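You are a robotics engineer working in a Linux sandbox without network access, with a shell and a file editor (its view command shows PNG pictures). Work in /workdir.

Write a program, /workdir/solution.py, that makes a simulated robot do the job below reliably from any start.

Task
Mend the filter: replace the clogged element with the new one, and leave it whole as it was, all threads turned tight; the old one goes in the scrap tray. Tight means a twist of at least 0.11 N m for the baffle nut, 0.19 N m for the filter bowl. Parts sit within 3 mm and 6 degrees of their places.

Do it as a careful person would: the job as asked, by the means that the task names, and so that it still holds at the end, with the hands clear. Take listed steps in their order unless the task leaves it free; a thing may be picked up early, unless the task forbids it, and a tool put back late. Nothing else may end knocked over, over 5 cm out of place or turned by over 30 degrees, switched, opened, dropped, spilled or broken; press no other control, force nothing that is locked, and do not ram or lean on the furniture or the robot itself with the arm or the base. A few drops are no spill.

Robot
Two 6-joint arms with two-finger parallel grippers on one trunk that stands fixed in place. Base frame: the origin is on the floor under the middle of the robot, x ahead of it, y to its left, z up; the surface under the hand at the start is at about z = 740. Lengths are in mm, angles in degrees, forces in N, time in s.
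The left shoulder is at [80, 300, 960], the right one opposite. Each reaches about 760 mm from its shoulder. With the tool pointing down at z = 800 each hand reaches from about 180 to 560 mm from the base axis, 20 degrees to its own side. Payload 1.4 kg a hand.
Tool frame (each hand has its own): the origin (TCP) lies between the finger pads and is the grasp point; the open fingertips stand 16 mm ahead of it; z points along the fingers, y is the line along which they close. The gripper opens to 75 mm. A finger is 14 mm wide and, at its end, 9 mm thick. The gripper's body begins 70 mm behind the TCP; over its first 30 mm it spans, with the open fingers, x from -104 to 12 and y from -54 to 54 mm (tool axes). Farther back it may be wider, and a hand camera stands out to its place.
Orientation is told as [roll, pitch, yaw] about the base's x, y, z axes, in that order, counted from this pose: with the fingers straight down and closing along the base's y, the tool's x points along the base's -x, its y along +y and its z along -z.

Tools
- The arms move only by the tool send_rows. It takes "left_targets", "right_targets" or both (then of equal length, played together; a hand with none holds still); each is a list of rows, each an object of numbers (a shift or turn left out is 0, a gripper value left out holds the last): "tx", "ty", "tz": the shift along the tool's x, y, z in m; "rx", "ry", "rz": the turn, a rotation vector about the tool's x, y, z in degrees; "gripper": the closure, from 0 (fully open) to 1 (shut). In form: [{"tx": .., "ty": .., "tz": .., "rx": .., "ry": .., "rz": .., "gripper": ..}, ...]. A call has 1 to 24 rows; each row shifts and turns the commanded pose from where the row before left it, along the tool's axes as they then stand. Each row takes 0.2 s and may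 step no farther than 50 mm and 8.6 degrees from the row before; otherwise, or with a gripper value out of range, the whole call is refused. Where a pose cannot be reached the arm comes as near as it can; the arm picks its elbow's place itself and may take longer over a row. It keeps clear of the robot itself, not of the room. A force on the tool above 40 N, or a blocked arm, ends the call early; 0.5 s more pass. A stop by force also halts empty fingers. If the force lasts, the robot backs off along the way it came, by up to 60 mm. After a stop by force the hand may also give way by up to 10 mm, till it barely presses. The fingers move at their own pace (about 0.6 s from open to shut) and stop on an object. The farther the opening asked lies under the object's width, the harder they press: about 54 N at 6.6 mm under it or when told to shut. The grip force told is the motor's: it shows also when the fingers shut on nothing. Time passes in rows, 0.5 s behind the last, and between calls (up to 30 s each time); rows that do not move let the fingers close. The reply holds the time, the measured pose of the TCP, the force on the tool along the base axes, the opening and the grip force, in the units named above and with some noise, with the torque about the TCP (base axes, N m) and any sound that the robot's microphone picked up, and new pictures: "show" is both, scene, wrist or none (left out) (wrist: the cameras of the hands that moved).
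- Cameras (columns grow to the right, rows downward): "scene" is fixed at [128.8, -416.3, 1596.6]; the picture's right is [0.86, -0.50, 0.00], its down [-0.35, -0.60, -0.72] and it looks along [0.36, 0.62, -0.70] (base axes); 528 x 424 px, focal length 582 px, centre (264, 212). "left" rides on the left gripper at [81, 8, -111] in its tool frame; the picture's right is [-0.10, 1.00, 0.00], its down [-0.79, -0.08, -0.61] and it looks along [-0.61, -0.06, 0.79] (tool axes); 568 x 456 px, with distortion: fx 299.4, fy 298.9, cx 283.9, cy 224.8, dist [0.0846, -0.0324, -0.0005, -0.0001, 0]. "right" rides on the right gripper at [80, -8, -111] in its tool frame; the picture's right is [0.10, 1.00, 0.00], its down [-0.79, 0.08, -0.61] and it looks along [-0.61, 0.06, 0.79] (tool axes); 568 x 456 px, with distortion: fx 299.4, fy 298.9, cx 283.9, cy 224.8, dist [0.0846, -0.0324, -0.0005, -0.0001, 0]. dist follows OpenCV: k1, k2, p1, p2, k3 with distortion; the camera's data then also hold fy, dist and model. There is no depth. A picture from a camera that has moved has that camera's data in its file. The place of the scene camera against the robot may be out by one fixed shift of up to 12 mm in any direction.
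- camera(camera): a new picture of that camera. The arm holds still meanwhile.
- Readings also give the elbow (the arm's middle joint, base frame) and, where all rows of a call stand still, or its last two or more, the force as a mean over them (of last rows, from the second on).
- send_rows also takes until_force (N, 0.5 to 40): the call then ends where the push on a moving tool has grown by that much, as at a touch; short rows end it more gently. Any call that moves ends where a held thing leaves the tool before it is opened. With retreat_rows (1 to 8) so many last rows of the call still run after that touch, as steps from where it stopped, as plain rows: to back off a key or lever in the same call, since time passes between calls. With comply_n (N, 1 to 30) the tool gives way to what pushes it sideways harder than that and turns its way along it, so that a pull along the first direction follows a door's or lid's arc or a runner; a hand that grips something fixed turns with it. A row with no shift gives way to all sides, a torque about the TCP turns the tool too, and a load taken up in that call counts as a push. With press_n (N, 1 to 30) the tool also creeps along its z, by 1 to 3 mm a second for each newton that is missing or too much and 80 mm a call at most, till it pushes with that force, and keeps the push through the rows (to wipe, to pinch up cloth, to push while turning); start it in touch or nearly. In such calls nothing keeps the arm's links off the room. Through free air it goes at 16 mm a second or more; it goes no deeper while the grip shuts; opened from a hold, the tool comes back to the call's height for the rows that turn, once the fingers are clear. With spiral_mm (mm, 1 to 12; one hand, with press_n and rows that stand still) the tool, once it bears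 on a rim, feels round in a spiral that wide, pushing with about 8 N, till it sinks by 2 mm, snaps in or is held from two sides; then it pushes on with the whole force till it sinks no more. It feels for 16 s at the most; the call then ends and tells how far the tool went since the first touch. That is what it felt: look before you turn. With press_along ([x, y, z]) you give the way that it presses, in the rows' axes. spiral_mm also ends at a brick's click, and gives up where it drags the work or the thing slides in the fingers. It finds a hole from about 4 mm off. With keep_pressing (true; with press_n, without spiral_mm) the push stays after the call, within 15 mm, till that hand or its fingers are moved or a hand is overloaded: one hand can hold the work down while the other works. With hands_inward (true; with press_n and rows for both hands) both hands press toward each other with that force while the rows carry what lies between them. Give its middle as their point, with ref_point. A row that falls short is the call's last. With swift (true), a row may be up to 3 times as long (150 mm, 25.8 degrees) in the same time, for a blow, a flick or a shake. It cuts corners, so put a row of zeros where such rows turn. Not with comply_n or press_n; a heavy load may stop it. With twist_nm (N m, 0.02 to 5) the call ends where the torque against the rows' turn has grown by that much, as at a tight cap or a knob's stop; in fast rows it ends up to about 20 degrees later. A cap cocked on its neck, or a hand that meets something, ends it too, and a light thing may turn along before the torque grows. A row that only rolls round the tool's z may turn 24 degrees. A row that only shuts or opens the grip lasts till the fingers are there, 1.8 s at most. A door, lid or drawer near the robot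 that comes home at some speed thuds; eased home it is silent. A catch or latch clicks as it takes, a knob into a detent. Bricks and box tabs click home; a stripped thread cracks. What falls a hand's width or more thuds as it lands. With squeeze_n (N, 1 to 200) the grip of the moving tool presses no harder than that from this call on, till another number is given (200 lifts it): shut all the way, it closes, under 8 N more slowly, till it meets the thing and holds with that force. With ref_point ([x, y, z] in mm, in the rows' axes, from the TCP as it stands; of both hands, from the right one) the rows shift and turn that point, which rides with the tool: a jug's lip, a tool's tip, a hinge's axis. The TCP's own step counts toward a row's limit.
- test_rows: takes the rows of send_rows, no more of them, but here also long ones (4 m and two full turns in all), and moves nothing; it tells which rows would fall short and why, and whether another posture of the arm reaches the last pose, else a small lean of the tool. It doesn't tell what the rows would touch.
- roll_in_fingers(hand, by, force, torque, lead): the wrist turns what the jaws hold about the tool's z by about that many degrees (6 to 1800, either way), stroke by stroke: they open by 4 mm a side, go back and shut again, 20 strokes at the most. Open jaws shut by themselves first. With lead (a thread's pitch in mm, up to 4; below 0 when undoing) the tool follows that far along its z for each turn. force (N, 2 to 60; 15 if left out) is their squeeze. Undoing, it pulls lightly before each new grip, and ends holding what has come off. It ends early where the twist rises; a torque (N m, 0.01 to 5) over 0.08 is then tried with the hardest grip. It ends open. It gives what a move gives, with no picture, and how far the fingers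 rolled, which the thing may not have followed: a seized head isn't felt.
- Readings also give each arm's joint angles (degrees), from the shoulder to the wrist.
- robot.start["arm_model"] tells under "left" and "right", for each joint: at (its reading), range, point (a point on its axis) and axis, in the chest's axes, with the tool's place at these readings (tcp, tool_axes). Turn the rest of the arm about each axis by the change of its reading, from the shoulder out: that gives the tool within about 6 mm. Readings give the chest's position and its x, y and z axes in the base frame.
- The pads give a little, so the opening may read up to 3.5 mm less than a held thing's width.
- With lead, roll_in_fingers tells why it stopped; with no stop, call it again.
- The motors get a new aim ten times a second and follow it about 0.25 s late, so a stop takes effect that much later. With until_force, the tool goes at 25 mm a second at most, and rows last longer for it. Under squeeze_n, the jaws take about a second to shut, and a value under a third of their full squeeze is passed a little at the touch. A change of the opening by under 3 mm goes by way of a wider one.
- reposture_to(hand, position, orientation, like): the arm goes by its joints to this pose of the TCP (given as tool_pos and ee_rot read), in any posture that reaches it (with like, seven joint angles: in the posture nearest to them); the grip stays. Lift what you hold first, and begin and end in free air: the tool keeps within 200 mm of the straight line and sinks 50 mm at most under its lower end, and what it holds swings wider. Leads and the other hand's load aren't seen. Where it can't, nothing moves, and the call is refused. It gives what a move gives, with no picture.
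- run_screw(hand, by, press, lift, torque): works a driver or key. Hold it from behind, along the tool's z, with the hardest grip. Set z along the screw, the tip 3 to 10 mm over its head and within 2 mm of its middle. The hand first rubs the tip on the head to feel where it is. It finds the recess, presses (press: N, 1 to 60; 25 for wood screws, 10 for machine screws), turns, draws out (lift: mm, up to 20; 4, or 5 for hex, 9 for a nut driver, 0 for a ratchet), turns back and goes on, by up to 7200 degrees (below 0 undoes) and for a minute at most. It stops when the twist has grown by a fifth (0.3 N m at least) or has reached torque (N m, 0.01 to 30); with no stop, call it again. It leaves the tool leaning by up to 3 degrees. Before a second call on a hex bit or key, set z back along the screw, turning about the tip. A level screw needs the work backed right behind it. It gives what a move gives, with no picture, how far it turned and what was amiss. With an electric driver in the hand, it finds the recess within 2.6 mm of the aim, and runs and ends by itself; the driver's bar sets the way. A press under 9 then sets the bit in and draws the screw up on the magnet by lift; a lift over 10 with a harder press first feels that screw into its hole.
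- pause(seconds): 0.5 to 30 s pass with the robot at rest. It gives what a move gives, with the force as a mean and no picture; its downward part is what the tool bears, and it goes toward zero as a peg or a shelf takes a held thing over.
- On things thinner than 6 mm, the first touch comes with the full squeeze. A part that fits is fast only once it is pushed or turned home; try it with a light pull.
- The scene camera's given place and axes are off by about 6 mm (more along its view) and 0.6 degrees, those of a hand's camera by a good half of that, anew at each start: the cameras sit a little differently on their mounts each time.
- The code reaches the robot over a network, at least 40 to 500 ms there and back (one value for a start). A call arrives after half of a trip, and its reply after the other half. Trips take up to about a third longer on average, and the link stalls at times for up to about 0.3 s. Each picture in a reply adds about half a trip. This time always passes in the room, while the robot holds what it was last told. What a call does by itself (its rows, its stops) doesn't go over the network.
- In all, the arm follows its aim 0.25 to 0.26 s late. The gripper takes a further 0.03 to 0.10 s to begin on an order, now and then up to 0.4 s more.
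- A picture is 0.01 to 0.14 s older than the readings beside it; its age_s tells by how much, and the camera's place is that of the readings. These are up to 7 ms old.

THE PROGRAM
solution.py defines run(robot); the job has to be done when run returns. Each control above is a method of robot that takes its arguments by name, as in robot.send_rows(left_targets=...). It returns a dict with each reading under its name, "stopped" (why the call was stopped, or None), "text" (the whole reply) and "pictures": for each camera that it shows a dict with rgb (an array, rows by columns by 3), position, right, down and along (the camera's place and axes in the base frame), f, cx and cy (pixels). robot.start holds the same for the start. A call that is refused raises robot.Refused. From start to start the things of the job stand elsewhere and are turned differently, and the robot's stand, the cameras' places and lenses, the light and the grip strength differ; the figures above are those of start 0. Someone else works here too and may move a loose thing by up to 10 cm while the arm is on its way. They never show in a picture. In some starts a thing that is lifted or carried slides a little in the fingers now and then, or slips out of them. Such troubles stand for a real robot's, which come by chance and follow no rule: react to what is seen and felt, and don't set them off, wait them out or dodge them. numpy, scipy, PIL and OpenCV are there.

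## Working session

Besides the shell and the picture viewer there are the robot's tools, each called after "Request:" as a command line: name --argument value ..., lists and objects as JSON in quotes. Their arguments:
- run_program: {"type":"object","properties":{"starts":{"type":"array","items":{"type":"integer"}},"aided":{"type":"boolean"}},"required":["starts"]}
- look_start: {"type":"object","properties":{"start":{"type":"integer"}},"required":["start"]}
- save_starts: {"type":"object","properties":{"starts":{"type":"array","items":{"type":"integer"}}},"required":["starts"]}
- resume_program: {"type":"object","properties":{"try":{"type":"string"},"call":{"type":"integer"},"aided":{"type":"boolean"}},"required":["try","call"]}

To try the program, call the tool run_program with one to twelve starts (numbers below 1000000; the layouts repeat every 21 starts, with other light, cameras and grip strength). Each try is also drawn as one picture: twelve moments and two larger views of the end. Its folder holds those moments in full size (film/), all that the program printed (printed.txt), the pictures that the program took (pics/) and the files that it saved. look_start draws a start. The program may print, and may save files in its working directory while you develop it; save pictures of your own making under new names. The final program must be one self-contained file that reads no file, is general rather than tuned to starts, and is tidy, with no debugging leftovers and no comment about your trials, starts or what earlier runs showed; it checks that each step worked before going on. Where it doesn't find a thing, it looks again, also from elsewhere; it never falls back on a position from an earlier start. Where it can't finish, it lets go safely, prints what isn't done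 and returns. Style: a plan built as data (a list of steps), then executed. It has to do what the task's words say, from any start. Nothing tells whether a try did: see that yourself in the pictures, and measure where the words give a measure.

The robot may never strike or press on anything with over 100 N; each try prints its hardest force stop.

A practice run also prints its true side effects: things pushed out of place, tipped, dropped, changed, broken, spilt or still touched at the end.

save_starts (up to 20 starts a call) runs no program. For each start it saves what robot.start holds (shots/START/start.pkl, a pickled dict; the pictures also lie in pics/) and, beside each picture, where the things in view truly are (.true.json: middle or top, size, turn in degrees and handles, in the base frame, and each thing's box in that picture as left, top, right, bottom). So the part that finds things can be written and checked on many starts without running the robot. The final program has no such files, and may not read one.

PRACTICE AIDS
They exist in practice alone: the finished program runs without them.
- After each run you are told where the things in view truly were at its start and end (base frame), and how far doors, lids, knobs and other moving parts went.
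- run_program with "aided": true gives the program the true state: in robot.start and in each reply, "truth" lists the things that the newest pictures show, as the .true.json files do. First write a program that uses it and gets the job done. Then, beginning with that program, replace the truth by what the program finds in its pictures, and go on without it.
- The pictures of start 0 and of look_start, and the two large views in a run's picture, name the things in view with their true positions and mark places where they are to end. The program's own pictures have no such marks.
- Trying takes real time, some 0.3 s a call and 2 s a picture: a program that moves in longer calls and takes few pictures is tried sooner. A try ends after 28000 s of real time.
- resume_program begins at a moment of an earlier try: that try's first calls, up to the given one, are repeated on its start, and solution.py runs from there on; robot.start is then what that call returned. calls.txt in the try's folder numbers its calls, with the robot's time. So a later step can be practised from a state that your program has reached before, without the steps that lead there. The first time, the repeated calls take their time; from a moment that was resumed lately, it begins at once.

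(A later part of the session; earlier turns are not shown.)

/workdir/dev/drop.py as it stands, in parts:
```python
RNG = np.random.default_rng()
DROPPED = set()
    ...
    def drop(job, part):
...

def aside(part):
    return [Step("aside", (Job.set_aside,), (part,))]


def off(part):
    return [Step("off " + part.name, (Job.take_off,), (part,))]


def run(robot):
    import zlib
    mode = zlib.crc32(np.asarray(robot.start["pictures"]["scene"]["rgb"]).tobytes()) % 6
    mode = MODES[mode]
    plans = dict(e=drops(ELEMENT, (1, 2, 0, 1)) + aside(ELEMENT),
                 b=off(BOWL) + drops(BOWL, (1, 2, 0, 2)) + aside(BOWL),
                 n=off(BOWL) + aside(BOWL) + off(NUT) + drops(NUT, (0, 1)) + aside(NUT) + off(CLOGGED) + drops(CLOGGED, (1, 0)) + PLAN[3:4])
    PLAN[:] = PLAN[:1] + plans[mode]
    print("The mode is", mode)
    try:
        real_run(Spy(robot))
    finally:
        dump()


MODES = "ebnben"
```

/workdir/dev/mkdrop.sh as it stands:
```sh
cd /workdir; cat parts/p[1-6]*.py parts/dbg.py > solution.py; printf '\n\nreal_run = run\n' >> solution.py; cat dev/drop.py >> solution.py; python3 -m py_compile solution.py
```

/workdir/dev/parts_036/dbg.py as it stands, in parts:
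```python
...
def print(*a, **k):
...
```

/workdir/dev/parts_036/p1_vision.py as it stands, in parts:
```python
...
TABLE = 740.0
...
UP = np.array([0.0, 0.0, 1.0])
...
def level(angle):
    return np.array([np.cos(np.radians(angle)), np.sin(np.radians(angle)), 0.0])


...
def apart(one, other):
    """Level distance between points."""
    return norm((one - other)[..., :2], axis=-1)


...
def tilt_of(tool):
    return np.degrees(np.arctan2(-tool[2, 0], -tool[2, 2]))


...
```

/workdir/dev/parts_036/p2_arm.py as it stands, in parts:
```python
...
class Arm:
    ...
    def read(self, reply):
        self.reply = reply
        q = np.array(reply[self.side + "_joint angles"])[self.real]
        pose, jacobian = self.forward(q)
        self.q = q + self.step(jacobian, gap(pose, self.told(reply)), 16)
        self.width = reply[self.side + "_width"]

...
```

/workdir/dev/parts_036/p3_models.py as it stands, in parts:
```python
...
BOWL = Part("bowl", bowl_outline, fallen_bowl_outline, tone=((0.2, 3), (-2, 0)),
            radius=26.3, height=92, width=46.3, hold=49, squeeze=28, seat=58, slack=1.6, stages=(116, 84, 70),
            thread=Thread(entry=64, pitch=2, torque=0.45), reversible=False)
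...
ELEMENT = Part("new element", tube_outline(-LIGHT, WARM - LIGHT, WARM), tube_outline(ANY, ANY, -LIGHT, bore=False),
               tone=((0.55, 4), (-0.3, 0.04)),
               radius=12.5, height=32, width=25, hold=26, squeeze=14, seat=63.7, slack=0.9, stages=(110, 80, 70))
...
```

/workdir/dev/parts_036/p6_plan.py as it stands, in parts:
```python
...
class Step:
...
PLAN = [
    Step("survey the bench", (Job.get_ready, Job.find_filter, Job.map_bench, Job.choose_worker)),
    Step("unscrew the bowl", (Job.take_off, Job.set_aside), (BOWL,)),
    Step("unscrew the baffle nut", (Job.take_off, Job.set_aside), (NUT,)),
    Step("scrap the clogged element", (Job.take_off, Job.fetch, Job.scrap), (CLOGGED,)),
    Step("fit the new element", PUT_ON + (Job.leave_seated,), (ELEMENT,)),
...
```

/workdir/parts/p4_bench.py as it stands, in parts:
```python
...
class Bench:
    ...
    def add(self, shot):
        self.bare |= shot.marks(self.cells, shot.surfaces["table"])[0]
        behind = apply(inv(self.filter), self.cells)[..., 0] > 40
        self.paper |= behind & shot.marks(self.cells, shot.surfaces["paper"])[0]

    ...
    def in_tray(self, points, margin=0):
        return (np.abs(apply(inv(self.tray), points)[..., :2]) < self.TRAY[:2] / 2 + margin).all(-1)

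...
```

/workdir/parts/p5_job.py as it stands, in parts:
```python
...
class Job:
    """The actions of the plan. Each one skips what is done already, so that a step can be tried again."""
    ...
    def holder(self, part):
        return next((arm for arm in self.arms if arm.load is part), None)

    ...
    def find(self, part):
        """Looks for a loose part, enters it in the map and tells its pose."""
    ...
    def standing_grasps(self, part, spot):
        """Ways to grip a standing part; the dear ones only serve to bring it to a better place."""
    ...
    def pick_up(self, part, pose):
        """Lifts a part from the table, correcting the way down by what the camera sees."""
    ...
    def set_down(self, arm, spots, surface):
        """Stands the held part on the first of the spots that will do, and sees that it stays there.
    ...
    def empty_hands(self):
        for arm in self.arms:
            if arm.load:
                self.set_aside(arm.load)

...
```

View /workdir/dev/z.png

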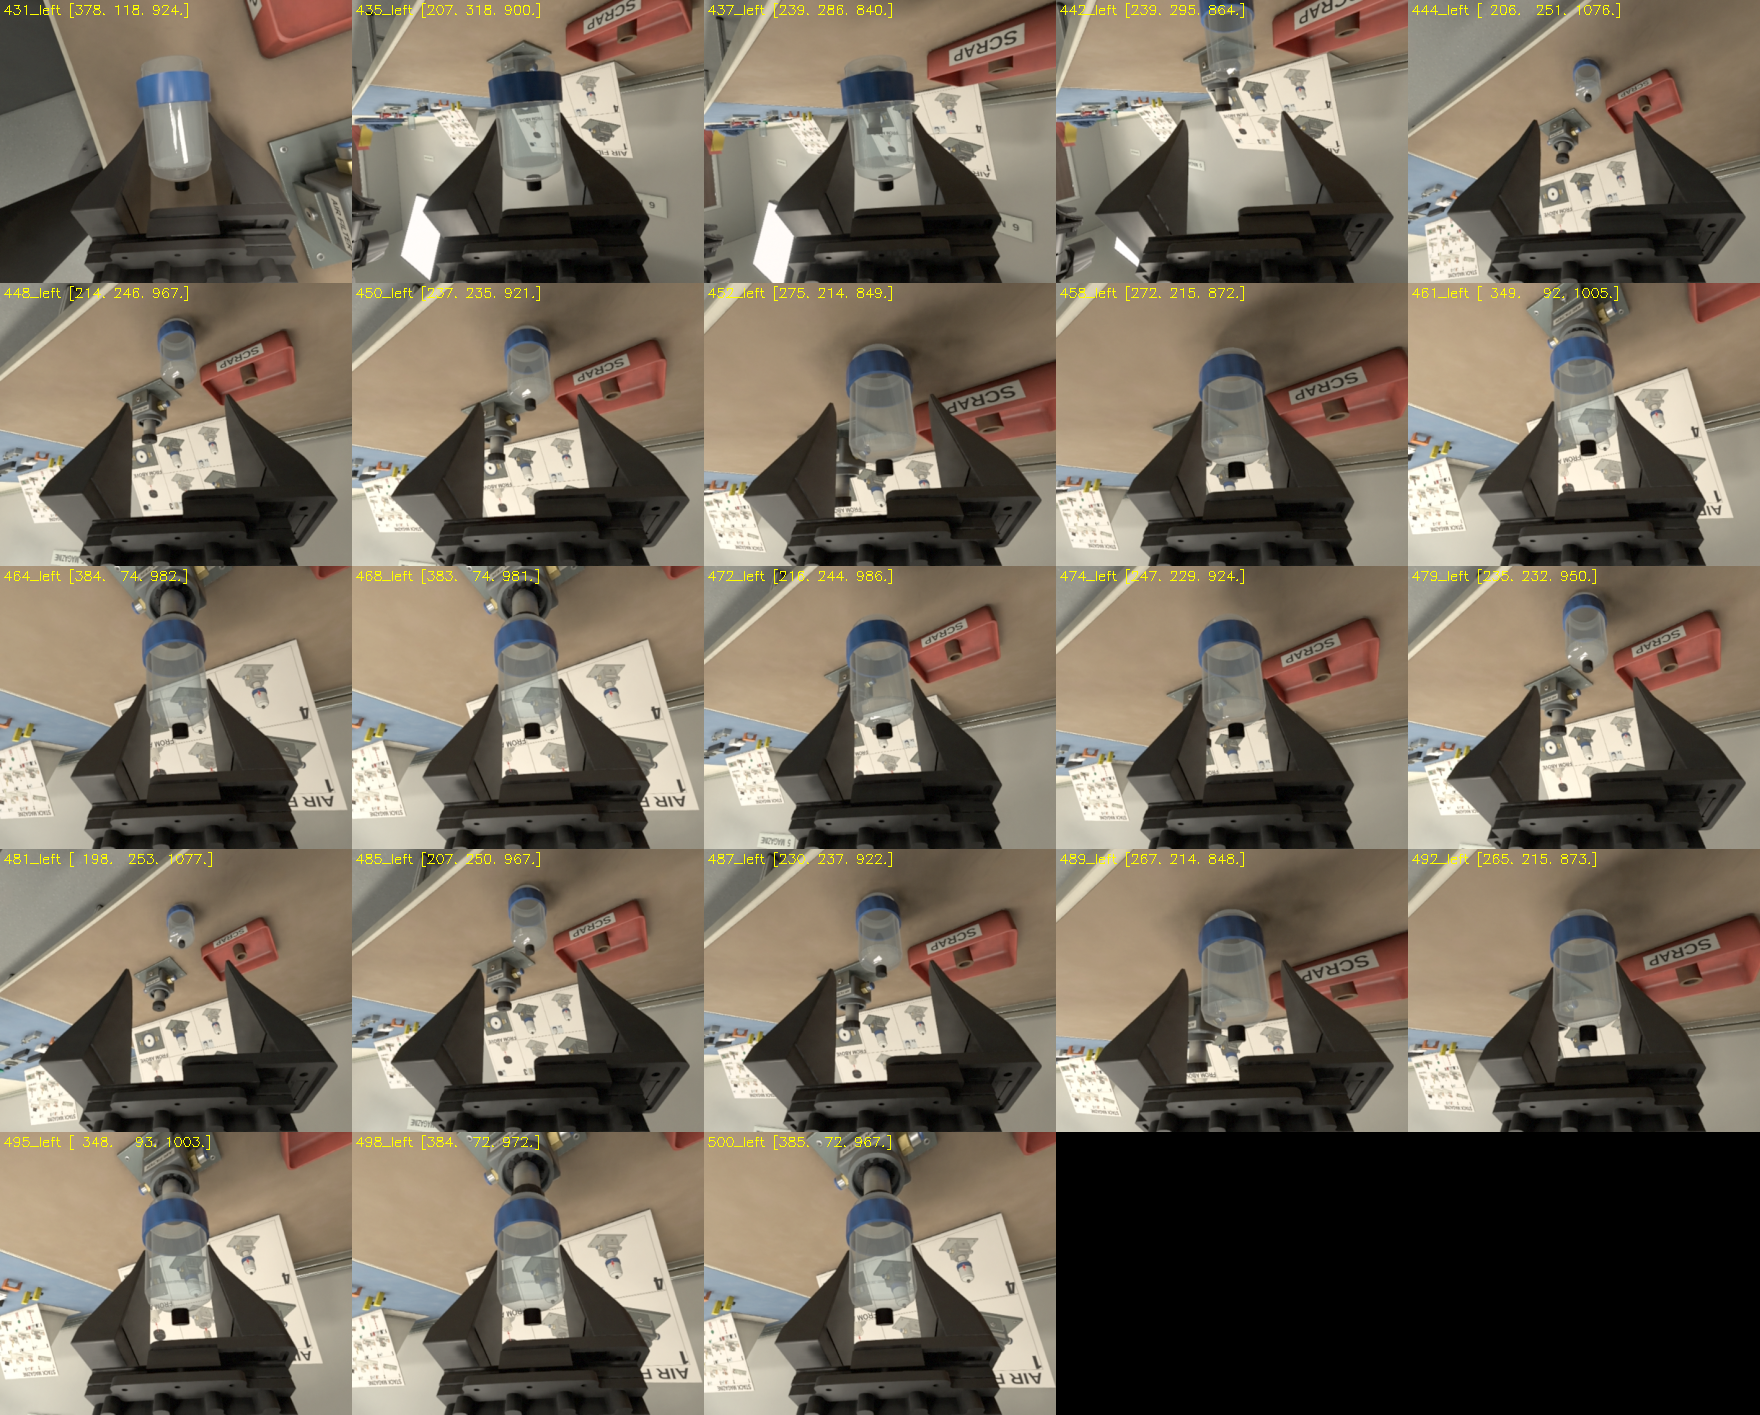

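```bash
cd /workdir && python3 - <<'EE'
s=open('dev/drop.py').read()
s=s.replace('''def aside(part):''','''def crowd(job, part):
    """Stands the bowl close beside the element."""
    if ("crowd", job.step_key) in DROPPED: return
    DROPPED.add(("crowd", job.step_key))
    arm, b = job.holder(BOWL), job.bench
    spots = [b.spots[ELEMENT] * [1, 1, 0] + TABLE * UP + RNG.uniform(52, 75) * level(a) for a in RNG.uniform(0, 360, 30)]
    spots = [s for s in spots if apart(s, job.axis) > 110 and s[0] > 300 and not b.in_tray(s, 40)]
    print("The crowding:", job.set_down(arm, spots, "table"), b.spots.get(BOWL), b.spots[ELEMENT])


def to_chest(job, part):
    if ("chest", job.step_key) in DROPPED: return
    DROPPED.add(("chest", job.step_key))
    job.empty_hands()
    pose = job.find(part)
    job.standing_grasps = lambda part, spot: [o for o in Job.standing_grasps(job, part, spot) if tilt_of(o[2]) < -20]
    try:
        job.pick_up(part, pose)
    finally:
        del job.standing_grasps
    arm = job.holder(part)
    spots = [np.array([x, RNG.uniform(-130, -85), TABLE]) for x in np.arange(RNG.uniform(195, 235), 260, 5)]
    print("The chest spot:", job.set_down(arm, spots, "table"), job.bench.spots.get(part))


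def key(k):
    def set_key(job, part): job.step_key = k
    return set_key


def aside(part):''')
s=s.replace('''    PLAN[:] =''','''    plans["c"] = off(BOWL) + sum([[Step("get bowl", (Job.fetch,), (BOWL,)), Step("crowd", (key(k), crowd), (BOWL,)), Step("get element", (Job.fetch, report, Job.set_aside), (ELEMENT,))] for k in range(3)], [])
    plans["h"] = sum([[Step("chest", (key(k), to_chest), (ELEMENT,)), Step("get element", (Job.fetch, report, Job.set_aside), (ELEMENT,))] for k in range(3)], [])
    PLAN[:] =''')
s=s.replace('''    mode = zlib.crc32(np.asarray(robot.start["pictures"]["scene"]["rgb"]).tobytes()) % 6
    mode = MODES[mode]
''','''    el = [t for t in robot.start["truth"] if t["name"] == "element" and "centre" in t]
    mode = min(MODES, key=lambda m: norm(np.array(m[:2]) - el[0]["centre"][:2]))[2] if el else "c"
''')
s=s.replace('MODES = "ebnben"','''MODES = [(517, 20, "c"), (461, 63, "h"), (556, -30, "b"), (283, -1, "h"), (571, 8, "e"), (533, -249, "c"), (401, -158, "c"), (448, -176, "b"),
         (356, 65, "b"), (369, -175, "e"), (509, -205, "n"), (319, -92, "b")]''')
open('dev/drop.py','w').write(s)
EE
sh dev/mkdrop.sh
```

```text
(no output)
```

Request:
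run_program --starts '[63,64,65,66,67,68,69,70,71,72,73,74]' --aided true

```text
start 63: the program ran to its end; ended at 475 s after 266 calls; force stops 0; side effects: none; picture: runs/037_start63/film.png
truly, at the start (base frame, mm): element middle [517.0, 20.0, 756.0], turned -23.0 degrees; baffle nut middle [498.0, 120.0, 842.0], turned -90.0 degrees; filter bowl middle [498.0, 120.0, 844.0], turned -90.0 degrees; clogged element middle [498.0, 120.0, 820.0], turned -90.0 degrees; scrap tray top [528.0, 320.0, 744.0], turned -90.0 degrees; scrap tray middle [528.0, 320.0, 757.0], turned -90.0 degrees; feed cylinder middle [498.0, -533.0, 754.0], turned -90.0 degrees; leaflet middle [718.0, 111.0, 873.0], turned -91.0 degrees; light sensor middle [652.0, -555.0, 761.0], turned -90.0 degrees; pusher middle [588.0, -597.0, 752.0], turned -90.0 degrees
truly, at the end (base frame, mm): element middle [379.0, 77.0, 756.0], turned -57.0 degrees; baffle nut middle [498.0, 120.0, 842.0], turned -90.0 degrees; filter bowl middle [399.0, 306.0, 786.0], turned -47.0 degrees; clogged element middle [498.0, 120.0, 820.0], turned -90.0 degrees; scrap tray top [528.0, 320.0, 744.0], turned -90.0 degrees; scrap tray middle [528.0, 320.0, 757.0], turned -90.0 degrees; leaflet middle [718.0, 111.0, 873.0], turned -91.0 degrees; feed cylinder middle [498.0, -533.0, 754.0], turned -90.0 degrees
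The mode is c
The crowding: True [554.66 -31.04 742.78] [518.85  18.08 741.5 ]
The new element is back in the hand: (array([-3.56, -0.24, 27.01]), 31)
The crowding: True [410.65 274.14 739.33] [406.96 217.71 738.49]
The new element is back in the hand: (array([-3.54, -0.23, 27.03]), 30)
The crowding: True [413.29 246.36 738.8 ] [394.43 196.66 736.98]
Trouble at 'get element': the bowl has been moved.
The new element is back in the hand: (array([-3.59, -0.1 , 27.54]), 30)
The filter is mended.

start 64: the program ran to its end; ended at 416 s after 203 calls; force stops 0; side effects: none; picture: runs/037_start64/film.png
truly, at the start (base frame, mm): element middle [461.0, 63.0, 756.0], turned -168.0 degrees; baffle nut middle [437.0, -55.0, 842.0], turned -135.0 degrees; filter bowl middle [437.0, -55.0, 844.0], turned -135.0 degrees; clogged element middle [437.0, -55.0, 820.0], turned -135.0 degrees; scrap tray top [600.0, 65.0, 744.0], turned -135.0 degrees; leaflet middle [625.0, -158.0, 873.0], turned -133.0 degrees; scrap tray middle [600.0, 65.0, 757.0], turned -135.0 degrees
truly, at the end (base frame, mm): element middle [364.0, 49.0, 756.0], turned -158.0 degrees; baffle nut middle [437.0, -55.0, 842.0], turned -135.0 degrees; filter bowl middle [437.0, -55.0, 844.0], turned -135.0 degrees; clogged element middle [437.0, -55.0, 820.0], turned -135.0 degrees; scrap tray top [600.0, 65.0, 744.0], turned -135.0 degrees; scrap tray middle [600.0, 65.0, 757.0], turned -135.0 degrees; leaflet middle [625.0, -158.0, 873.0], turned -133.0 degrees
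The mode is h
Trouble at 'chest': no hand can get at the new element.
The new element is back in the hand: (array([-1.36,  0.1 , 27.05]), 30)
Trouble at 'get element': the left arm stopped: stopped in row 15 (left hand): the held thing left the tool; the commanded pose is now the measured one.
The new element is back in the hand: (array([-3.38, -0.44, 25.68]), 34)
The chest spot: True [211.43 -97.98 742.45]
The new element is back in the hand: (array([-3.47,  0.05, 27.44]), 29)
The chest spot: True [225.75 -92.24 740.8 ]
The new element is back in the hand: (array([-3.9 ,  0.15, 25.31]), 34)
The filter is mended.

start 65: the program ran to its end; ended at 267 s after 94 calls; force stops 0; side effects: none; picture: runs/037_start65/film.png
truly, at the start (base frame, mm): element middle [556.0, -30.0, 756.0], turned -156.0 degrees; baffle nut middle [498.0, 120.0, 842.0], turned -90.0 degrees; filter bowl middle [498.0, 120.0, 844.0], turned -90.0 degrees; clogged element middle [498.0, 120.0, 820.0], turned -90.0 degrees; scrap tray top [528.0, 320.0, 744.0], turned -90.0 degrees; scrap tray middle [528.0, 320.0, 757.0], turned -90.0 degrees; feed cylinder middle [498.0, -533.0, 754.0], turned -90.0 degrees; light sensor middle [652.0, -555.0, 761.0], turned -90.0 degrees; pusher middle [588.0, -597.0, 752.0], turned -90.0 degrees
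truly, at the end (base frame, mm): element middle [556.0, -30.0, 756.0], turned -156.0 degrees; baffle nut middle [498.0, 120.0, 842.0], turned -90.0 degrees; filter bowl middle [435.0, 300.0, 765.0], turned -37.0 degrees; clogged element middle [498.0, 120.0, 820.0], turned -90.0 degrees; scrap tray top [528.0, 320.0, 744.0], turned -90.0 degrees; scrap tray middle [528.0, 320.0, 757.0], turned -90.0 degrees; feed cylinder middle [498.0, -533.0, 754.0], turned -90.0 degrees
The mode is b
The drop ('bowl', 0) at [425. 270. 740.] tilt -22
Trouble at 'drop bowl 0': dropped on purpose.
Trouble at 'drop bowl 0': no hand can get at the bowl.
Trouble at 'drop bowl 0': no hand can get at the bowl.
Trouble at 'drop bowl 0': no hand can get at the bowl.
Trouble at 'drop bowl 0': no hand can get at the bowl.
Trouble at 'drop bowl 0': no hand can get at the bowl.
Not done: drop bowl 0; drop bowl 1; drop bowl 2; drop bowl 3; aside.

start 66: the program ran to its end; ended at 463 s after 247 calls; force stops 0; side effects: none; picture: runs/037_start66/film.png
truly, at the start (base frame, mm): element middle [283.0, -1.0, 756.0], turned -79.0 degrees; baffle nut middle [437.0, -55.0, 842.0], turned -135.0 degrees; filter bowl middle [437.0, -55.0, 844.0], turned -135.0 degrees; scrap tray top [600.0, 65.0, 744.0], turned -135.0 degrees; leaflet middle [600.0, -344.0, 873.0], turned -143.0 degrees; scrap tray middle [600.0, 65.0, 757.0], turned -135.0 degrees
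truly, at the end (base frame, mm): element middle [367.0, 58.0, 756.0], turned -60.0 degrees; baffle nut middle [437.0, -55.0, 842.0], turned -135.0 degrees; filter bowl middle [437.0, -55.0, 844.0], turned -135.0 degrees; clogged element middle [437.0, -55.0, 820.0], turned -135.0 degrees; scrap tray top [600.0, 65.0, 744.0], turned -135.0 degrees; scrap tray middle [600.0, 65.0, 757.0], turned -135.0 degrees; leaflet middle [600.0, -344.0, 873.0], turned -143.0 degrees
The mode is h
The chest spot: True [ 228.7  -113.6   740.43]
The new element is back in the hand: (array([-4.14, -0.17, 26.84]), 32)
Trouble at 'chest': the new element has been moved.
The new element is back in the hand: (array([-2.74,  0.19, 26.14]), 30)
Trouble at 'get element': the left arm stopped: stopped in row 9 (left hand): the held thing left the tool; the commanded pose is now the measured one.
The new element is back in the hand: (array([-2.68,  0.15, 27.01]), 29)
The chest spot: True [ 202.86 -104.51  741.92]
Trouble at 'get element': no hand can get at the new element.
The new element is back in the hand: (array([-0.93,  0.1 , 25.23]), 30)
The filter is mended.

start 67: the program ran to its end; ended at 628 s after 280 calls; force stops 0; side effects: none; picture: runs/037_start67/film.png
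truly, at the start (base frame, mm): element middle [571.0, 8.0, 756.0], turned 30.0 degrees; baffle nut middle [498.0, 120.0, 842.0], turned -90.0 degrees; filter bowl middle [498.0, 120.0, 844.0], turned -90.0 degrees; clogged element middle [498.0, 120.0, 820.0], turned -90.0 degrees; scrap tray top [528.0, 320.0, 744.0], turned -90.0 degrees; scrap tray middle [528.0, 320.0, 757.0], turned -90.0 degrees; feed cylinder middle [498.0, -533.0, 754.0], turned -90.0 degrees; light sensor middle [652.0, -555.0, 761.0], turned -90.0 degrees; pusher middle [588.0, -597.0, 752.0], turned -90.0 degrees
truly, at the end (base frame, mm): 
The mode is e
The drop ('new element', 0) at [410. 210. 740.] tilt -22
Trouble at 'drop new element 0': dropped on purpose.
Trouble at 'drop new element 0': the new element doesn't stand where it was put.
The new element is back in the hand: (array([-1.86,  0.02, 26.56]), 30)
Trouble at 'drop new element 1': the left arm stopped: stopped in row 9 (left hand): the held thing left the tool; the commanded pose is now the measured one.
The new element is back in the hand: (array([-2.43, -0.01, 27.73]), 31)
The drop ('new element', 2) at [375. 125. 740.] tilt 50
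Trouble at 'drop new element 2': dropped on purpose.
The new element is back in the hand: (array([-1.8 , -0.07, 26.89]), 30)
The drop ('new element', 3) at [375.  95. 740.] tilt -22
Trouble at 'drop new element 3': dropped on purpose.
Trouble at 'drop new element 3': the new element doesn't stand where it was put.
The new element is back in the hand: (array([-2.27, -0.02, 27.13]), 30)
The filter is mended.

start 68: the program ran to its end; ended at 498 s after 237 calls; force stops 0; side effects: none; picture: runs/037_start68/film.png
truly, at the start (base frame, mm): element middle [533.0, -249.0, 756.0], turned -97.0 degrees; baffle nut middle [498.0, 20.0, 842.0], turned -90.0 degrees; filter bowl middle [498.0, 20.0, 844.0], turned -90.0 degrees; clogged element middle [498.0, 20.0, 820.0], turned -90.0 degrees; scrap tray top [528.0, 220.0, 744.0], turned -90.0 degrees; scrap tray middle [528.0, 220.0, 757.0], turned -90.0 degrees; feed cylinder middle [498.0, -633.0, 754.0], turned -90.0 degrees; light sensor middle [652.0, -590.0, 761.0], turned -90.0 degrees
truly, at the end (base frame, mm): element middle [373.0, 9.0, 756.0], turned -61.0 degrees; baffle nut middle [498.0, 20.0, 842.0], turned -90.0 degrees; filter bowl middle [389.0, 152.0, 786.0], turned -62.0 degrees; clogged element middle [498.0, 20.0, 820.0], turned -90.0 degrees; scrap tray top [528.0, 220.0, 744.0], turned -90.0 degrees; scrap tray middle [528.0, 220.0, 757.0], turned -90.0 degrees
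The mode is c
The crowding: False None [ 559.7  -241.28  739.21]
The new element is back in the hand: (array([-3.2 ,  0.15, 27.09]), 30)
The crowding: True [ 363.92 -135.86  742.4 ] [373.65 -72.67 739.74]
The new element is back in the hand: (array([-2.46, -0.14, 26.33]), 34)
Trouble at 'crowd': the left arm stopped: stopped in row 8 (left hand): the held thing left the tool; the commanded pose is now the measured one.
The new element is back in the hand: (array([-3.36,  0.02, 26.1 ]), 33)
The filter is mended.

start 69: the program ran to its end; ended at 598 s after 295 calls; force stops 0; side effects: none; picture: runs/037_start69/film.png
truly, at the start (base frame, mm): element middle [401.0, -158.0, 756.0], turned 10.0 degrees; baffle nut middle [437.0, -55.0, 842.0], turned -135.0 degrees; filter bowl middle [437.0, -55.0, 844.0], turned -135.0 degrees; clogged element middle [437.0, -55.0, 820.0], turned -135.0 degrees; scrap tray top [600.0, 65.0, 744.0], turned -135.0 degrees; leaflet middle [566.0, -350.0, 873.0], turned -134.0 degrees; scrap tray middle [600.0, 65.0, 757.0], turned -135.0 degrees
truly, at the end (base frame, mm): element middle [457.0, -185.0, 756.0], turned -11.0 degrees; baffle nut middle [437.0, -55.0, 842.0], turned -135.0 degrees; filter bowl middle [333.0, 82.0, 765.0], turned -142.0 degrees; clogged element middle [437.0, -55.0, 820.0], turned -135.0 degrees; scrap tray top [600.0, 65.0, 744.0], turned -135.0 degrees; leaflet middle [566.0, -350.0, 873.0], turned -134.0 degrees; scrap tray middle [600.0, 65.0, 757.0], turned -135.0 degrees
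The mode is c
The crowding: True [ 347.45 -216.7   741.44] [ 389.7  -164.43  740.38]
The new element is back in the hand: (array([-2.68, -0.23, 26.23]), 28)
The crowding: True [ 381.22 -196.21  742.11] [ 455.97 -187.04  737.17]
The new element is back in the hand: (array([-0.88, -0.18, 27.04]), 29)
The crowding: True [ 371.89 -202.41  743.21] [ 443.86 -194.59  739.  ]
Trouble at 'get element': the left arm stopped: stopped in row 19 (left hand): the held thing left the tool; the commanded pose is now the measured one.
The new element is back in the hand: (array([-2.4 , -0.09, 26.13]), 29)
The filter is mended.

start 70: the program ran to its end; ended at 260 s after 98 calls; force stops 0; side effects: none; picture: runs/037_start70/film.png
truly, at the start (base frame, mm): element middle [448.0, -176.0, 756.0], turned -10.0 degrees; baffle nut middle [498.0, 70.0, 842.0], turned -90.0 degrees; filter bowl middle [498.0, 70.0, 844.0], turned -90.0 degrees; clogged element middle [498.0, 70.0, 820.0], turned -90.0 degrees; scrap tray top [528.0, 270.0, 744.0], turned -90.0 degrees; scrap tray middle [528.0, 270.0, 757.0], turned -90.0 degrees; feed cylinder middle [498.0, -583.0, 754.0], turned -90.0 degrees; light sensor middle [652.0, -605.0, 761.0], turned -90.0 degrees; pusher middle [588.0, -647.0, 752.0], turned -90.0 degrees
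truly, at the end (base frame, mm): element middle [448.0, -176.0, 756.0], turned -10.0 degrees; baffle nut middle [498.0, 70.0, 842.0], turned -90.0 degrees; filter bowl middle [429.0, 225.0, 765.0], turned -164.0 degrees; clogged element middle [498.0, 70.0, 820.0], turned -90.0 degrees; scrap tray top [528.0, 270.0, 744.0], turned -90.0 degrees; scrap tray middle [528.0, 270.0, 757.0], turned -90.0 degrees; feed cylinder middle [498.0, -583.0, 754.0], turned -90.0 degrees
The mode is b
The drop ('bowl', 0) at [415. 250. 740.] tilt -22
Trouble at 'drop bowl 0': dropped on purpose.
Trouble at 'drop bowl 0': no hand can get at the bowl.
Trouble at 'drop bowl 0': no hand can get at the bowl.
Trouble at 'drop bowl 0': no hand can get at the bowl.
Trouble at 'drop bowl 0': no hand can get at the bowl.
Trouble at 'drop bowl 0': no hand can get at the bowl.
Not done: drop bowl 0; drop bowl 1; drop bowl 2; drop bowl 3; aside.

start 71: the program ran to its end; ended at 705 s after 331 calls; force stops 0; side effects: none; picture: runs/037_start71/film.png
truly, at the start (base frame, mm): element middle [356.0, 65.0, 756.0], turned 172.0 degrees; baffle nut middle [437.0, -55.0, 842.0], turned -135.0 degrees; filter bowl middle [437.0, -55.0, 844.0], turned -135.0 degrees; scrap tray top [600.0, 65.0, 744.0], turned -135.0 degrees; scrap tray middle [600.0, 65.0, 757.0], turned -135.0 degrees; leaflet middle [728.0, -203.0, 873.0], turned -123.0 degrees
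truly, at the end (base frame, mm): element middle [356.0, 65.0, 756.0], turned 172.0 degrees; baffle nut middle [437.0, -55.0, 842.0], turned -135.0 degrees; filter bowl middle [475.0, 150.0, 786.0], turned 123.0 degrees; clogged element middle [437.0, -55.0, 820.0], turned -135.0 degrees; scrap tray top [600.0, 65.0, 744.0], turned -135.0 degrees; scrap tray middle [600.0, 65.0, 757.0], turned -135.0 degrees
The mode is b
The drop ('bowl', 0) at [475. 150. 740.] tilt -22
Trouble at 'drop bowl 0': dropped on purpose.
Trouble at 'drop bowl 0': the bowl doesn't stand where it was put.
Trouble at 'drop bowl 0': the bowl doesn't stand where it was put.
Trouble at 'drop bowl 0': the bowl has been moved.
The bowl is back in the hand: (array([-0.4 ,  0.19, 50.19]), 27)
The drop ('bowl', 1) at [500. 155. 740.] tilt 72
Trouble at 'drop bowl 1': dropped on purpose.
Trouble at 'drop bowl 1': the bowl doesn't stand where it was put.
The bowl is back in the hand: (array([-1.3 ,  0.13, 50.57]), 27)
The drop ('bowl', 2) at [450. 140. 740.] tilt 50
Trouble at 'drop bowl 2': dropped on purpose.
The bowl is back in the hand: (array([-0.94,  0.13, 50.25]), 27)
The drop ('bowl', 3) at [ 355. -225.  740.] tilt 72
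Trouble at 'drop bowl 3': dropped on purpose.
Trouble at 'drop bowl 3': the bowl doesn't stand where it was put.
The bowl is back in the hand: (array([ 0.15,  0.1 , 50.07]), 28)
The filter is mended.

start 72: the program ran to its end; ended at 554 s after 280 calls; force stops 0; side effects: none; picture: runs/037_start72/film.png
truly, at the start (base frame, mm): element middle [369.0, -175.0, 756.0], turned -159.0 degrees; baffle nut middle [437.0, -55.0, 842.0], turned -135.0 degrees; filter bowl middle [437.0, -55.0, 844.0], turned -135.0 degrees; clogged element middle [437.0, -55.0, 820.0], turned -135.0 degrees; scrap tray top [600.0, 65.0, 744.0], turned -135.0 degrees; scrap tray middle [600.0, 65.0, 757.0], turned -135.0 degrees; leaflet middle [714.0, -178.0, 873.0], turned -129.0 degrees
truly, at the end (base frame, mm): element middle [367.0, 55.0, 756.0], turned 17.0 degrees; baffle nut middle [437.0, -55.0, 842.0], turned -135.0 degrees; filter bowl middle [437.0, -55.0, 844.0], turned -135.0 degrees; clogged element middle [437.0, -55.0, 820.0], turned -135.0 degrees; scrap tray top [600.0, 65.0, 744.0], turned -135.0 degrees; scrap tray middle [600.0, 65.0, 757.0], turned -135.0 degrees
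The mode is e
The drop ('new element', 0) at [340.  25. 740.] tilt -22
Trouble at 'drop new element 0': dropped on purpose.
Trouble at 'drop new element 0': the new element doesn't stand where it was put.
The new element is back in the hand: (array([-0.93,  0.07, 25.65]), 33)
The drop ('new element', 1) at [425. 120. 740.] tilt 72
Trouble at 'drop new element 1': dropped on purpose.
Trouble at 'drop new element 1': the new element doesn't stand where it was put.
The new element is back in the hand: (array([-3.72,  0.15, 28.17]), 29)
The drop ('new element', 2) at [470. 165. 740.] tilt 50
Trouble at 'drop new element 2': dropped on purpose.
The new element is back in the hand: (array([-0.95,  0.14, 26.87]), 29)
The drop ('new element', 3) at [425. 120. 740.] tilt -22
Trouble at 'drop new element 3': dropped on purpose.
The new element is back in the hand: (array([-1.68, -0.25, 26.88]), 34)
The filter is mended.

start 73: the program ran to its end; ended at 777 s after 312 calls; force stops 0; side effects: none; picture: runs/037_start73/film.png
truly, at the start (base frame, mm): element middle [509.0, -205.0, 756.0], turned 103.0 degrees; baffle nut middle [437.0, -55.0, 842.0], turned -135.0 degrees; filter bowl middle [437.0, -55.0, 844.0], turned -135.0 degrees; clogged element middle [437.0, -55.0, 820.0], turned -135.0 degrees; scrap tray top [600.0, 65.0, 744.0], turned -135.0 degrees; leaflet middle [646.0, -319.0, 873.0], turned -129.0 degrees; scrap tray middle [600.0, 65.0, 757.0], turned -135.0 degrees; light sensor middle [115.0, -595.0, 761.0], turned -135.0 degrees
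truly, at the end (base frame, mm): element middle [509.0, -205.0, 756.0], turned 103.0 degrees; baffle nut middle [363.0, 32.0, 746.0], turned 94.0 degrees; filter bowl middle [429.0, 120.0, 786.0], turned -115.0 degrees; clogged element middle [604.0, 70.0, 760.0], turned -13.0 degrees; scrap tray top [600.0, 65.0, 744.0], turned -135.0 degrees; scrap tray middle [600.0, 65.0, 757.0], turned -135.0 degrees; light sensor middle [115.0, -595.0, 761.0], turned -135.0 degrees; feed cylinder middle [-24.0, -517.0, 754.0], turned -135.0 degrees; light sensor middle [69.0, -641.0, 761.0], turned -135.0 degrees; leaflet middle [646.0, -319.0, 873.0], turned -129.0 degrees
The mode is n
The drop ('baffle nut', 0) at [335. -10. 740.] tilt 10
Trouble at 'drop baffle nut 0': dropped on purpose.
The baffle nut is back in the hand: (array([-3.88, -0.  , 18.61]), 29)
The drop ('baffle nut', 1) at [335.  -5. 740.] tilt -22
Trouble at 'drop baffle nut 1': dropped on purpose.
The baffle nut is back in the hand: (array([-2.8 ,  0.05, 18.64]), 29)
The clogged element is back in the hand: (array([-3.75,  0.16, 24.62]), 31)
The drop ('clogged element', 1) at [510. 180. 740.] tilt 10
Trouble at 'drop clogged element 1': dropped on purpose.
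Trouble at 'drop clogged element 1': the bowl has been moved.
The clogged element is back in the hand: (array([-3.18,  0.04, 26.26]), 30)
The filter is mended.

start 74: the program ran to its end; ended at 961 s after 381 calls; force stops 0; side effects: none; picture: runs/037_start74/film.png
truly, at the start (base frame, mm): element middle [319.0, -92.0, 756.0], turned -153.0 degrees; baffle nut middle [437.0, -55.0, 842.0], turned -135.0 degrees; filter bowl middle [437.0, -55.0, 844.0], turned -135.0 degrees; clogged element middle [437.0, -55.0, 820.0], turned -135.0 degrees; scrap tray top [600.0, 65.0, 744.0], turned -135.0 degrees; leaflet middle [639.0, -252.0, 873.0], turned -155.0 degrees; scrap tray middle [600.0, 65.0, 757.0], turned -135.0 degrees
truly, at the end (base frame, mm): element middle [319.0, -92.0, 756.0], turned -153.0 degrees; baffle nut middle [437.0, -55.0, 842.0], turned -135.0 degrees; filter bowl middle [444.0, 120.0, 786.0], turned -37.0 degrees; clogged element middle [437.0, -55.0, 820.0], turned -135.0 degrees; scrap tray top [602.0, 63.0, 744.0], turned -134.0 degrees; scrap tray middle [602.0, 63.0, 757.0], turned -134.0 degrees
The mode is b
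The drop ('bowl', 0) at [470. 170. 740.] tilt -22
Trouble at 'drop bowl 0': dropped on purpose.
Trouble at 'drop bowl 0': the bowl doesn't stand where it was put.
Trouble at 'drop bowl 0': the left arm stopped: stopped in row 5 (left hand): the held thing left the tool; the commanded pose is now the measured one.
Trouble at 'drop bowl 0': the bowl doesn't stand where it was put.
The bowl is back in the hand: (array([ 0.48, -0.31, 45.85]), 26)
The drop ('bowl', 1) at [495. 130. 740.] tilt 72
Trouble at 'drop bowl 1': dropped on purpose.
Trouble at 'drop bowl 1': the bowl has been moved.
The bowl is back in the hand: (array([-1.44,  0.01, 48.89]), 28)
The drop ('bowl', 2) at [410. 115. 740.] tilt 10
Trouble at 'drop bowl 2': dropped on purpose.
The bowl is back in the hand: (array([-0.57,  0.03, 50.67]), 28)
The drop ('bowl', 3) at [460. 140. 740.] tilt 72
Trouble at 'drop bowl 3': dropped on purpose.
Trouble at 'drop bowl 3': the left arm stopped: stopped in row 8 (left hand): the held thing left the tool; the commanded pose is now the measured one.
Trouble at 'drop bowl 3': the bowl doesn't stand where it was put.
The bowl is back in the hand: (array([-0.57, -0.04, 49.46]), 28)
The filter is mended.
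```

```bash
cd /workdir && cp dev/final_036.py solution.py
```

```text
(no output)
```

```bash
cd /workdir && ls && ls dev parts runs | head -150 && cmp solution.py dev/final_036.py && echo same
```

```text
__pycache__
dev
parts
pics
runs
shots
solution.py
start0
dev:
ba.py
bias.py
bowl.py
bundle.py
common.py
crop.py
drop.py
e1.py
e10.py
e11.py
e12.py
e13.py
e14.py
e2.py
e3.py
e4.py
e5.py
e6.py
e7.py
e8.py
e9.py
ed.py
eng.py
fil.py
final.py
final_036.py
fing.py
fr.py
fr2.py
ft.py
kin.py
lay.py
lg.sh
lib.py
ly.py
m.py
m0.png
m1.png
mk.sh
mkdrop.sh
mont.py
o1.py
o2.py
o3.py
o4.py
parts_028
parts_029
parts_031
parts_036
parts_old
pp.py
reg.py
res.sh
setup.py
sh.py
slides.py
steps.py
summ.py
t.py
t2.py
tl.py
tone.py
tone2.py
tq.py
tr.py
tri.py
whole.py
xlib.py
y.png
z.png

parts:
dbg.py
p1_vision.py
p2_arm.py
p3_models.py
p4_bench.py
p5_job.py
p6_plan.py

runs:
003_start2
004_start2
005_start5
006_start2
007_start2
008_start3
009_start3
010_start3
011_start3
012_start3
013_start3
014_start3
015_start3
016_start3
017_start3
018_start3
019_start3
020_start3
021_start3
022_start3
023_start3
024_start2
024_start3
025_start0
025_start1
025_start10
025_start14
025_start5
025_start7
026_start0
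026_start10
026_start11
026_start13
026_start4
026_start5
026_start7
026_start9
027_start2
028_start12
028_start15
028_start16
028_start17
028_start18
028_start19
028_start20
028_start21
028_start25
028_start26
028_start6
028_start8
029_start0
029_start1
029_start4
029_start5
029_start7
029_start9
030_start0
030_start10
030_start13
030_start17
030_start18
030_start2
030_start4
030_start5
030_start6
030_start7
030_start8
030_start9
same
```

```bash
cd /workdir && wc -l parts/* && cat dev/final.py dev/mkdrop.sh dev/mk.sh dev/lib.py
```

```text
  124 parts/dbg.py
  344 parts/p1_vision.py
  344 parts/p2_arm.py
  155 parts/p3_models.py
  178 parts/p4_bench.py
  577 parts/p5_job.py
   49 parts/p6_plan.py
 1771 total
"""Builds the clean solution.py from parts/ (practice hooks taken out)."""
import glob, re, ast, builtins
text = "".join(open(f).read() for f in sorted(glob.glob("/workdir/parts/p[1-6]*.py")))
lines = [l for l in text.split("\n") if not re.match(r"\s*(note(_\w+)?\(.*\)|self\.debug = .*)$", l)]
text = "\n".join(lines)
assert "note" not in text.replace("Notes", "") and "debug" not in text and "truth" not in text
tree = ast.parse(text)
open("/workdir/solution.py", "w").write(text)
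names = {n.id for n in ast.walk(tree) if isinstance(n, ast.Name) and isinstance(n.ctx, ast.Load)}
attrs = {n.attr for n in ast.walk(tree) if isinstance(n, ast.Attribute) and isinstance(n.ctx, ast.Load)}
defs = {n.name for n in ast.walk(tree) if isinstance(n, (ast.FunctionDef, ast.ClassDef))}
stores = {n.id for n in ast.walk(tree) if isinstance(n, ast.Name) and isinstance(n.ctx, ast.Store)}
stores |= {n.attr for n in ast.walk(tree) if isinstance(n, ast.Attribute) and isinstance(n.ctx, ast.Store)}
imports = {a.asname or a.name for n in ast.walk(tree) if isinstance(n, (ast.Import, ast.ImportFrom)) for a in n.names}
args = {n.arg for n in ast.walk(tree) if isinstance(n, ast.arg)} | {n.name for n in ast.walk(tree) if isinstance(n, ast.ExceptHandler)}
print("unused:", sorted((defs | stores | imports) - names - attrs - {"run", "__init__", "_"}))
print("undefined:", sorted(names - defs - stores - imports - args - set(dir(builtins))))
print("long lines:", [i + 1 for i, l in enumerate(lines) if len(l) > 120], "total", len(lines))
cd /workdir; cat parts/p[1-6]*.py parts/dbg.py > solution.py; printf '\n\nreal_run = run\n' >> solution.py; cat dev/drop.py >> solution.py; python3 -m py_compile solution.py
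cd /workdir; cat parts/p[1-6]*.py parts/dbg.py "$@" > solution.py; python3 -m py_compile solution.py
import pickle,sys,glob
for f in sorted(glob.glob('/workdir/parts/p*.py'))+['/workdir/parts/dbg.py']: exec(compile(open(f).read(),f,'exec'))
class Fake:
    def __init__(s,start): s.start=start
def start_of(n): return pickle.load(open(f'/workdir/shots/{n}/start.pkl','rb'))
def load(run):
    p=glob.glob(f'/workdir/runs/{run}/log.pkl') or glob.glob(f'/workdir/runs/{run}*/log.pkl')
    d=pickle.load(open(p[0],'rb'))
    b=p[0].replace('log.pkl','shots.bin')
    if os.path.exists(b):
        f=open(b,'rb')
        for r in d['shots']:
            a,h=pickle.load(f);r['shot']['rgb']=cv2.imdecode(a,-1);r['shot']['hidden']=cv2.imdecode(h,-1)
    return d
def shot_of(rec):
    v=rec['shot'];s=Shot(dict(rgb=v['rgb'],f=v['focal'][0],fy=v['focal'][1],cx=v['centre'][0],cy=v['centre'][1],dist=v['dist'],right=v['pose'][:3,0],down=v['pose'][:3,1],along=v['pose'][:3,2],position=v['pose'][:3,3]));s.hidden=v['hidden'];return s
def draw(rgb,Es,k=3,box=None,txt=''):
    im=cv2.resize((255*(rgb/255)**.7).astype(np.uint8),None,fx=k,fy=k,interpolation=cv2.INTER_CUBIC)
    for uv,col in Es:
        for p in uv:
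            if np.abs(p).max()<2000: cv2.circle(im,tuple(np.round(((p+.5)*k-.5)*8).astype(int)),7,col,-1,cv2.LINE_AA,3)
    im=im if box is None else im[int(box[1]*k):int(box[3]*k),int(box[0]*k):int(box[2]*k)].copy()
    cv2.putText(im,txt,(3,14),0,.5,(255,255,0),1);return im
def sheet(ims,n,name='/workdir/dev/z.png'):
    ims=list(ims)+[np.zeros_like(ims[0])]*(-len(ims)%n)
    cv2.imwrite(name,np.vstack([np.hstack(ims[i:i+n]) for i in range(0,len(ims),n)])[...,::-1])
def dots(debug):
    if debug is None: return []
    a,b,g=debug;return [(a[g],(0,255,0)),(a[~g],(255,0,0))]
```

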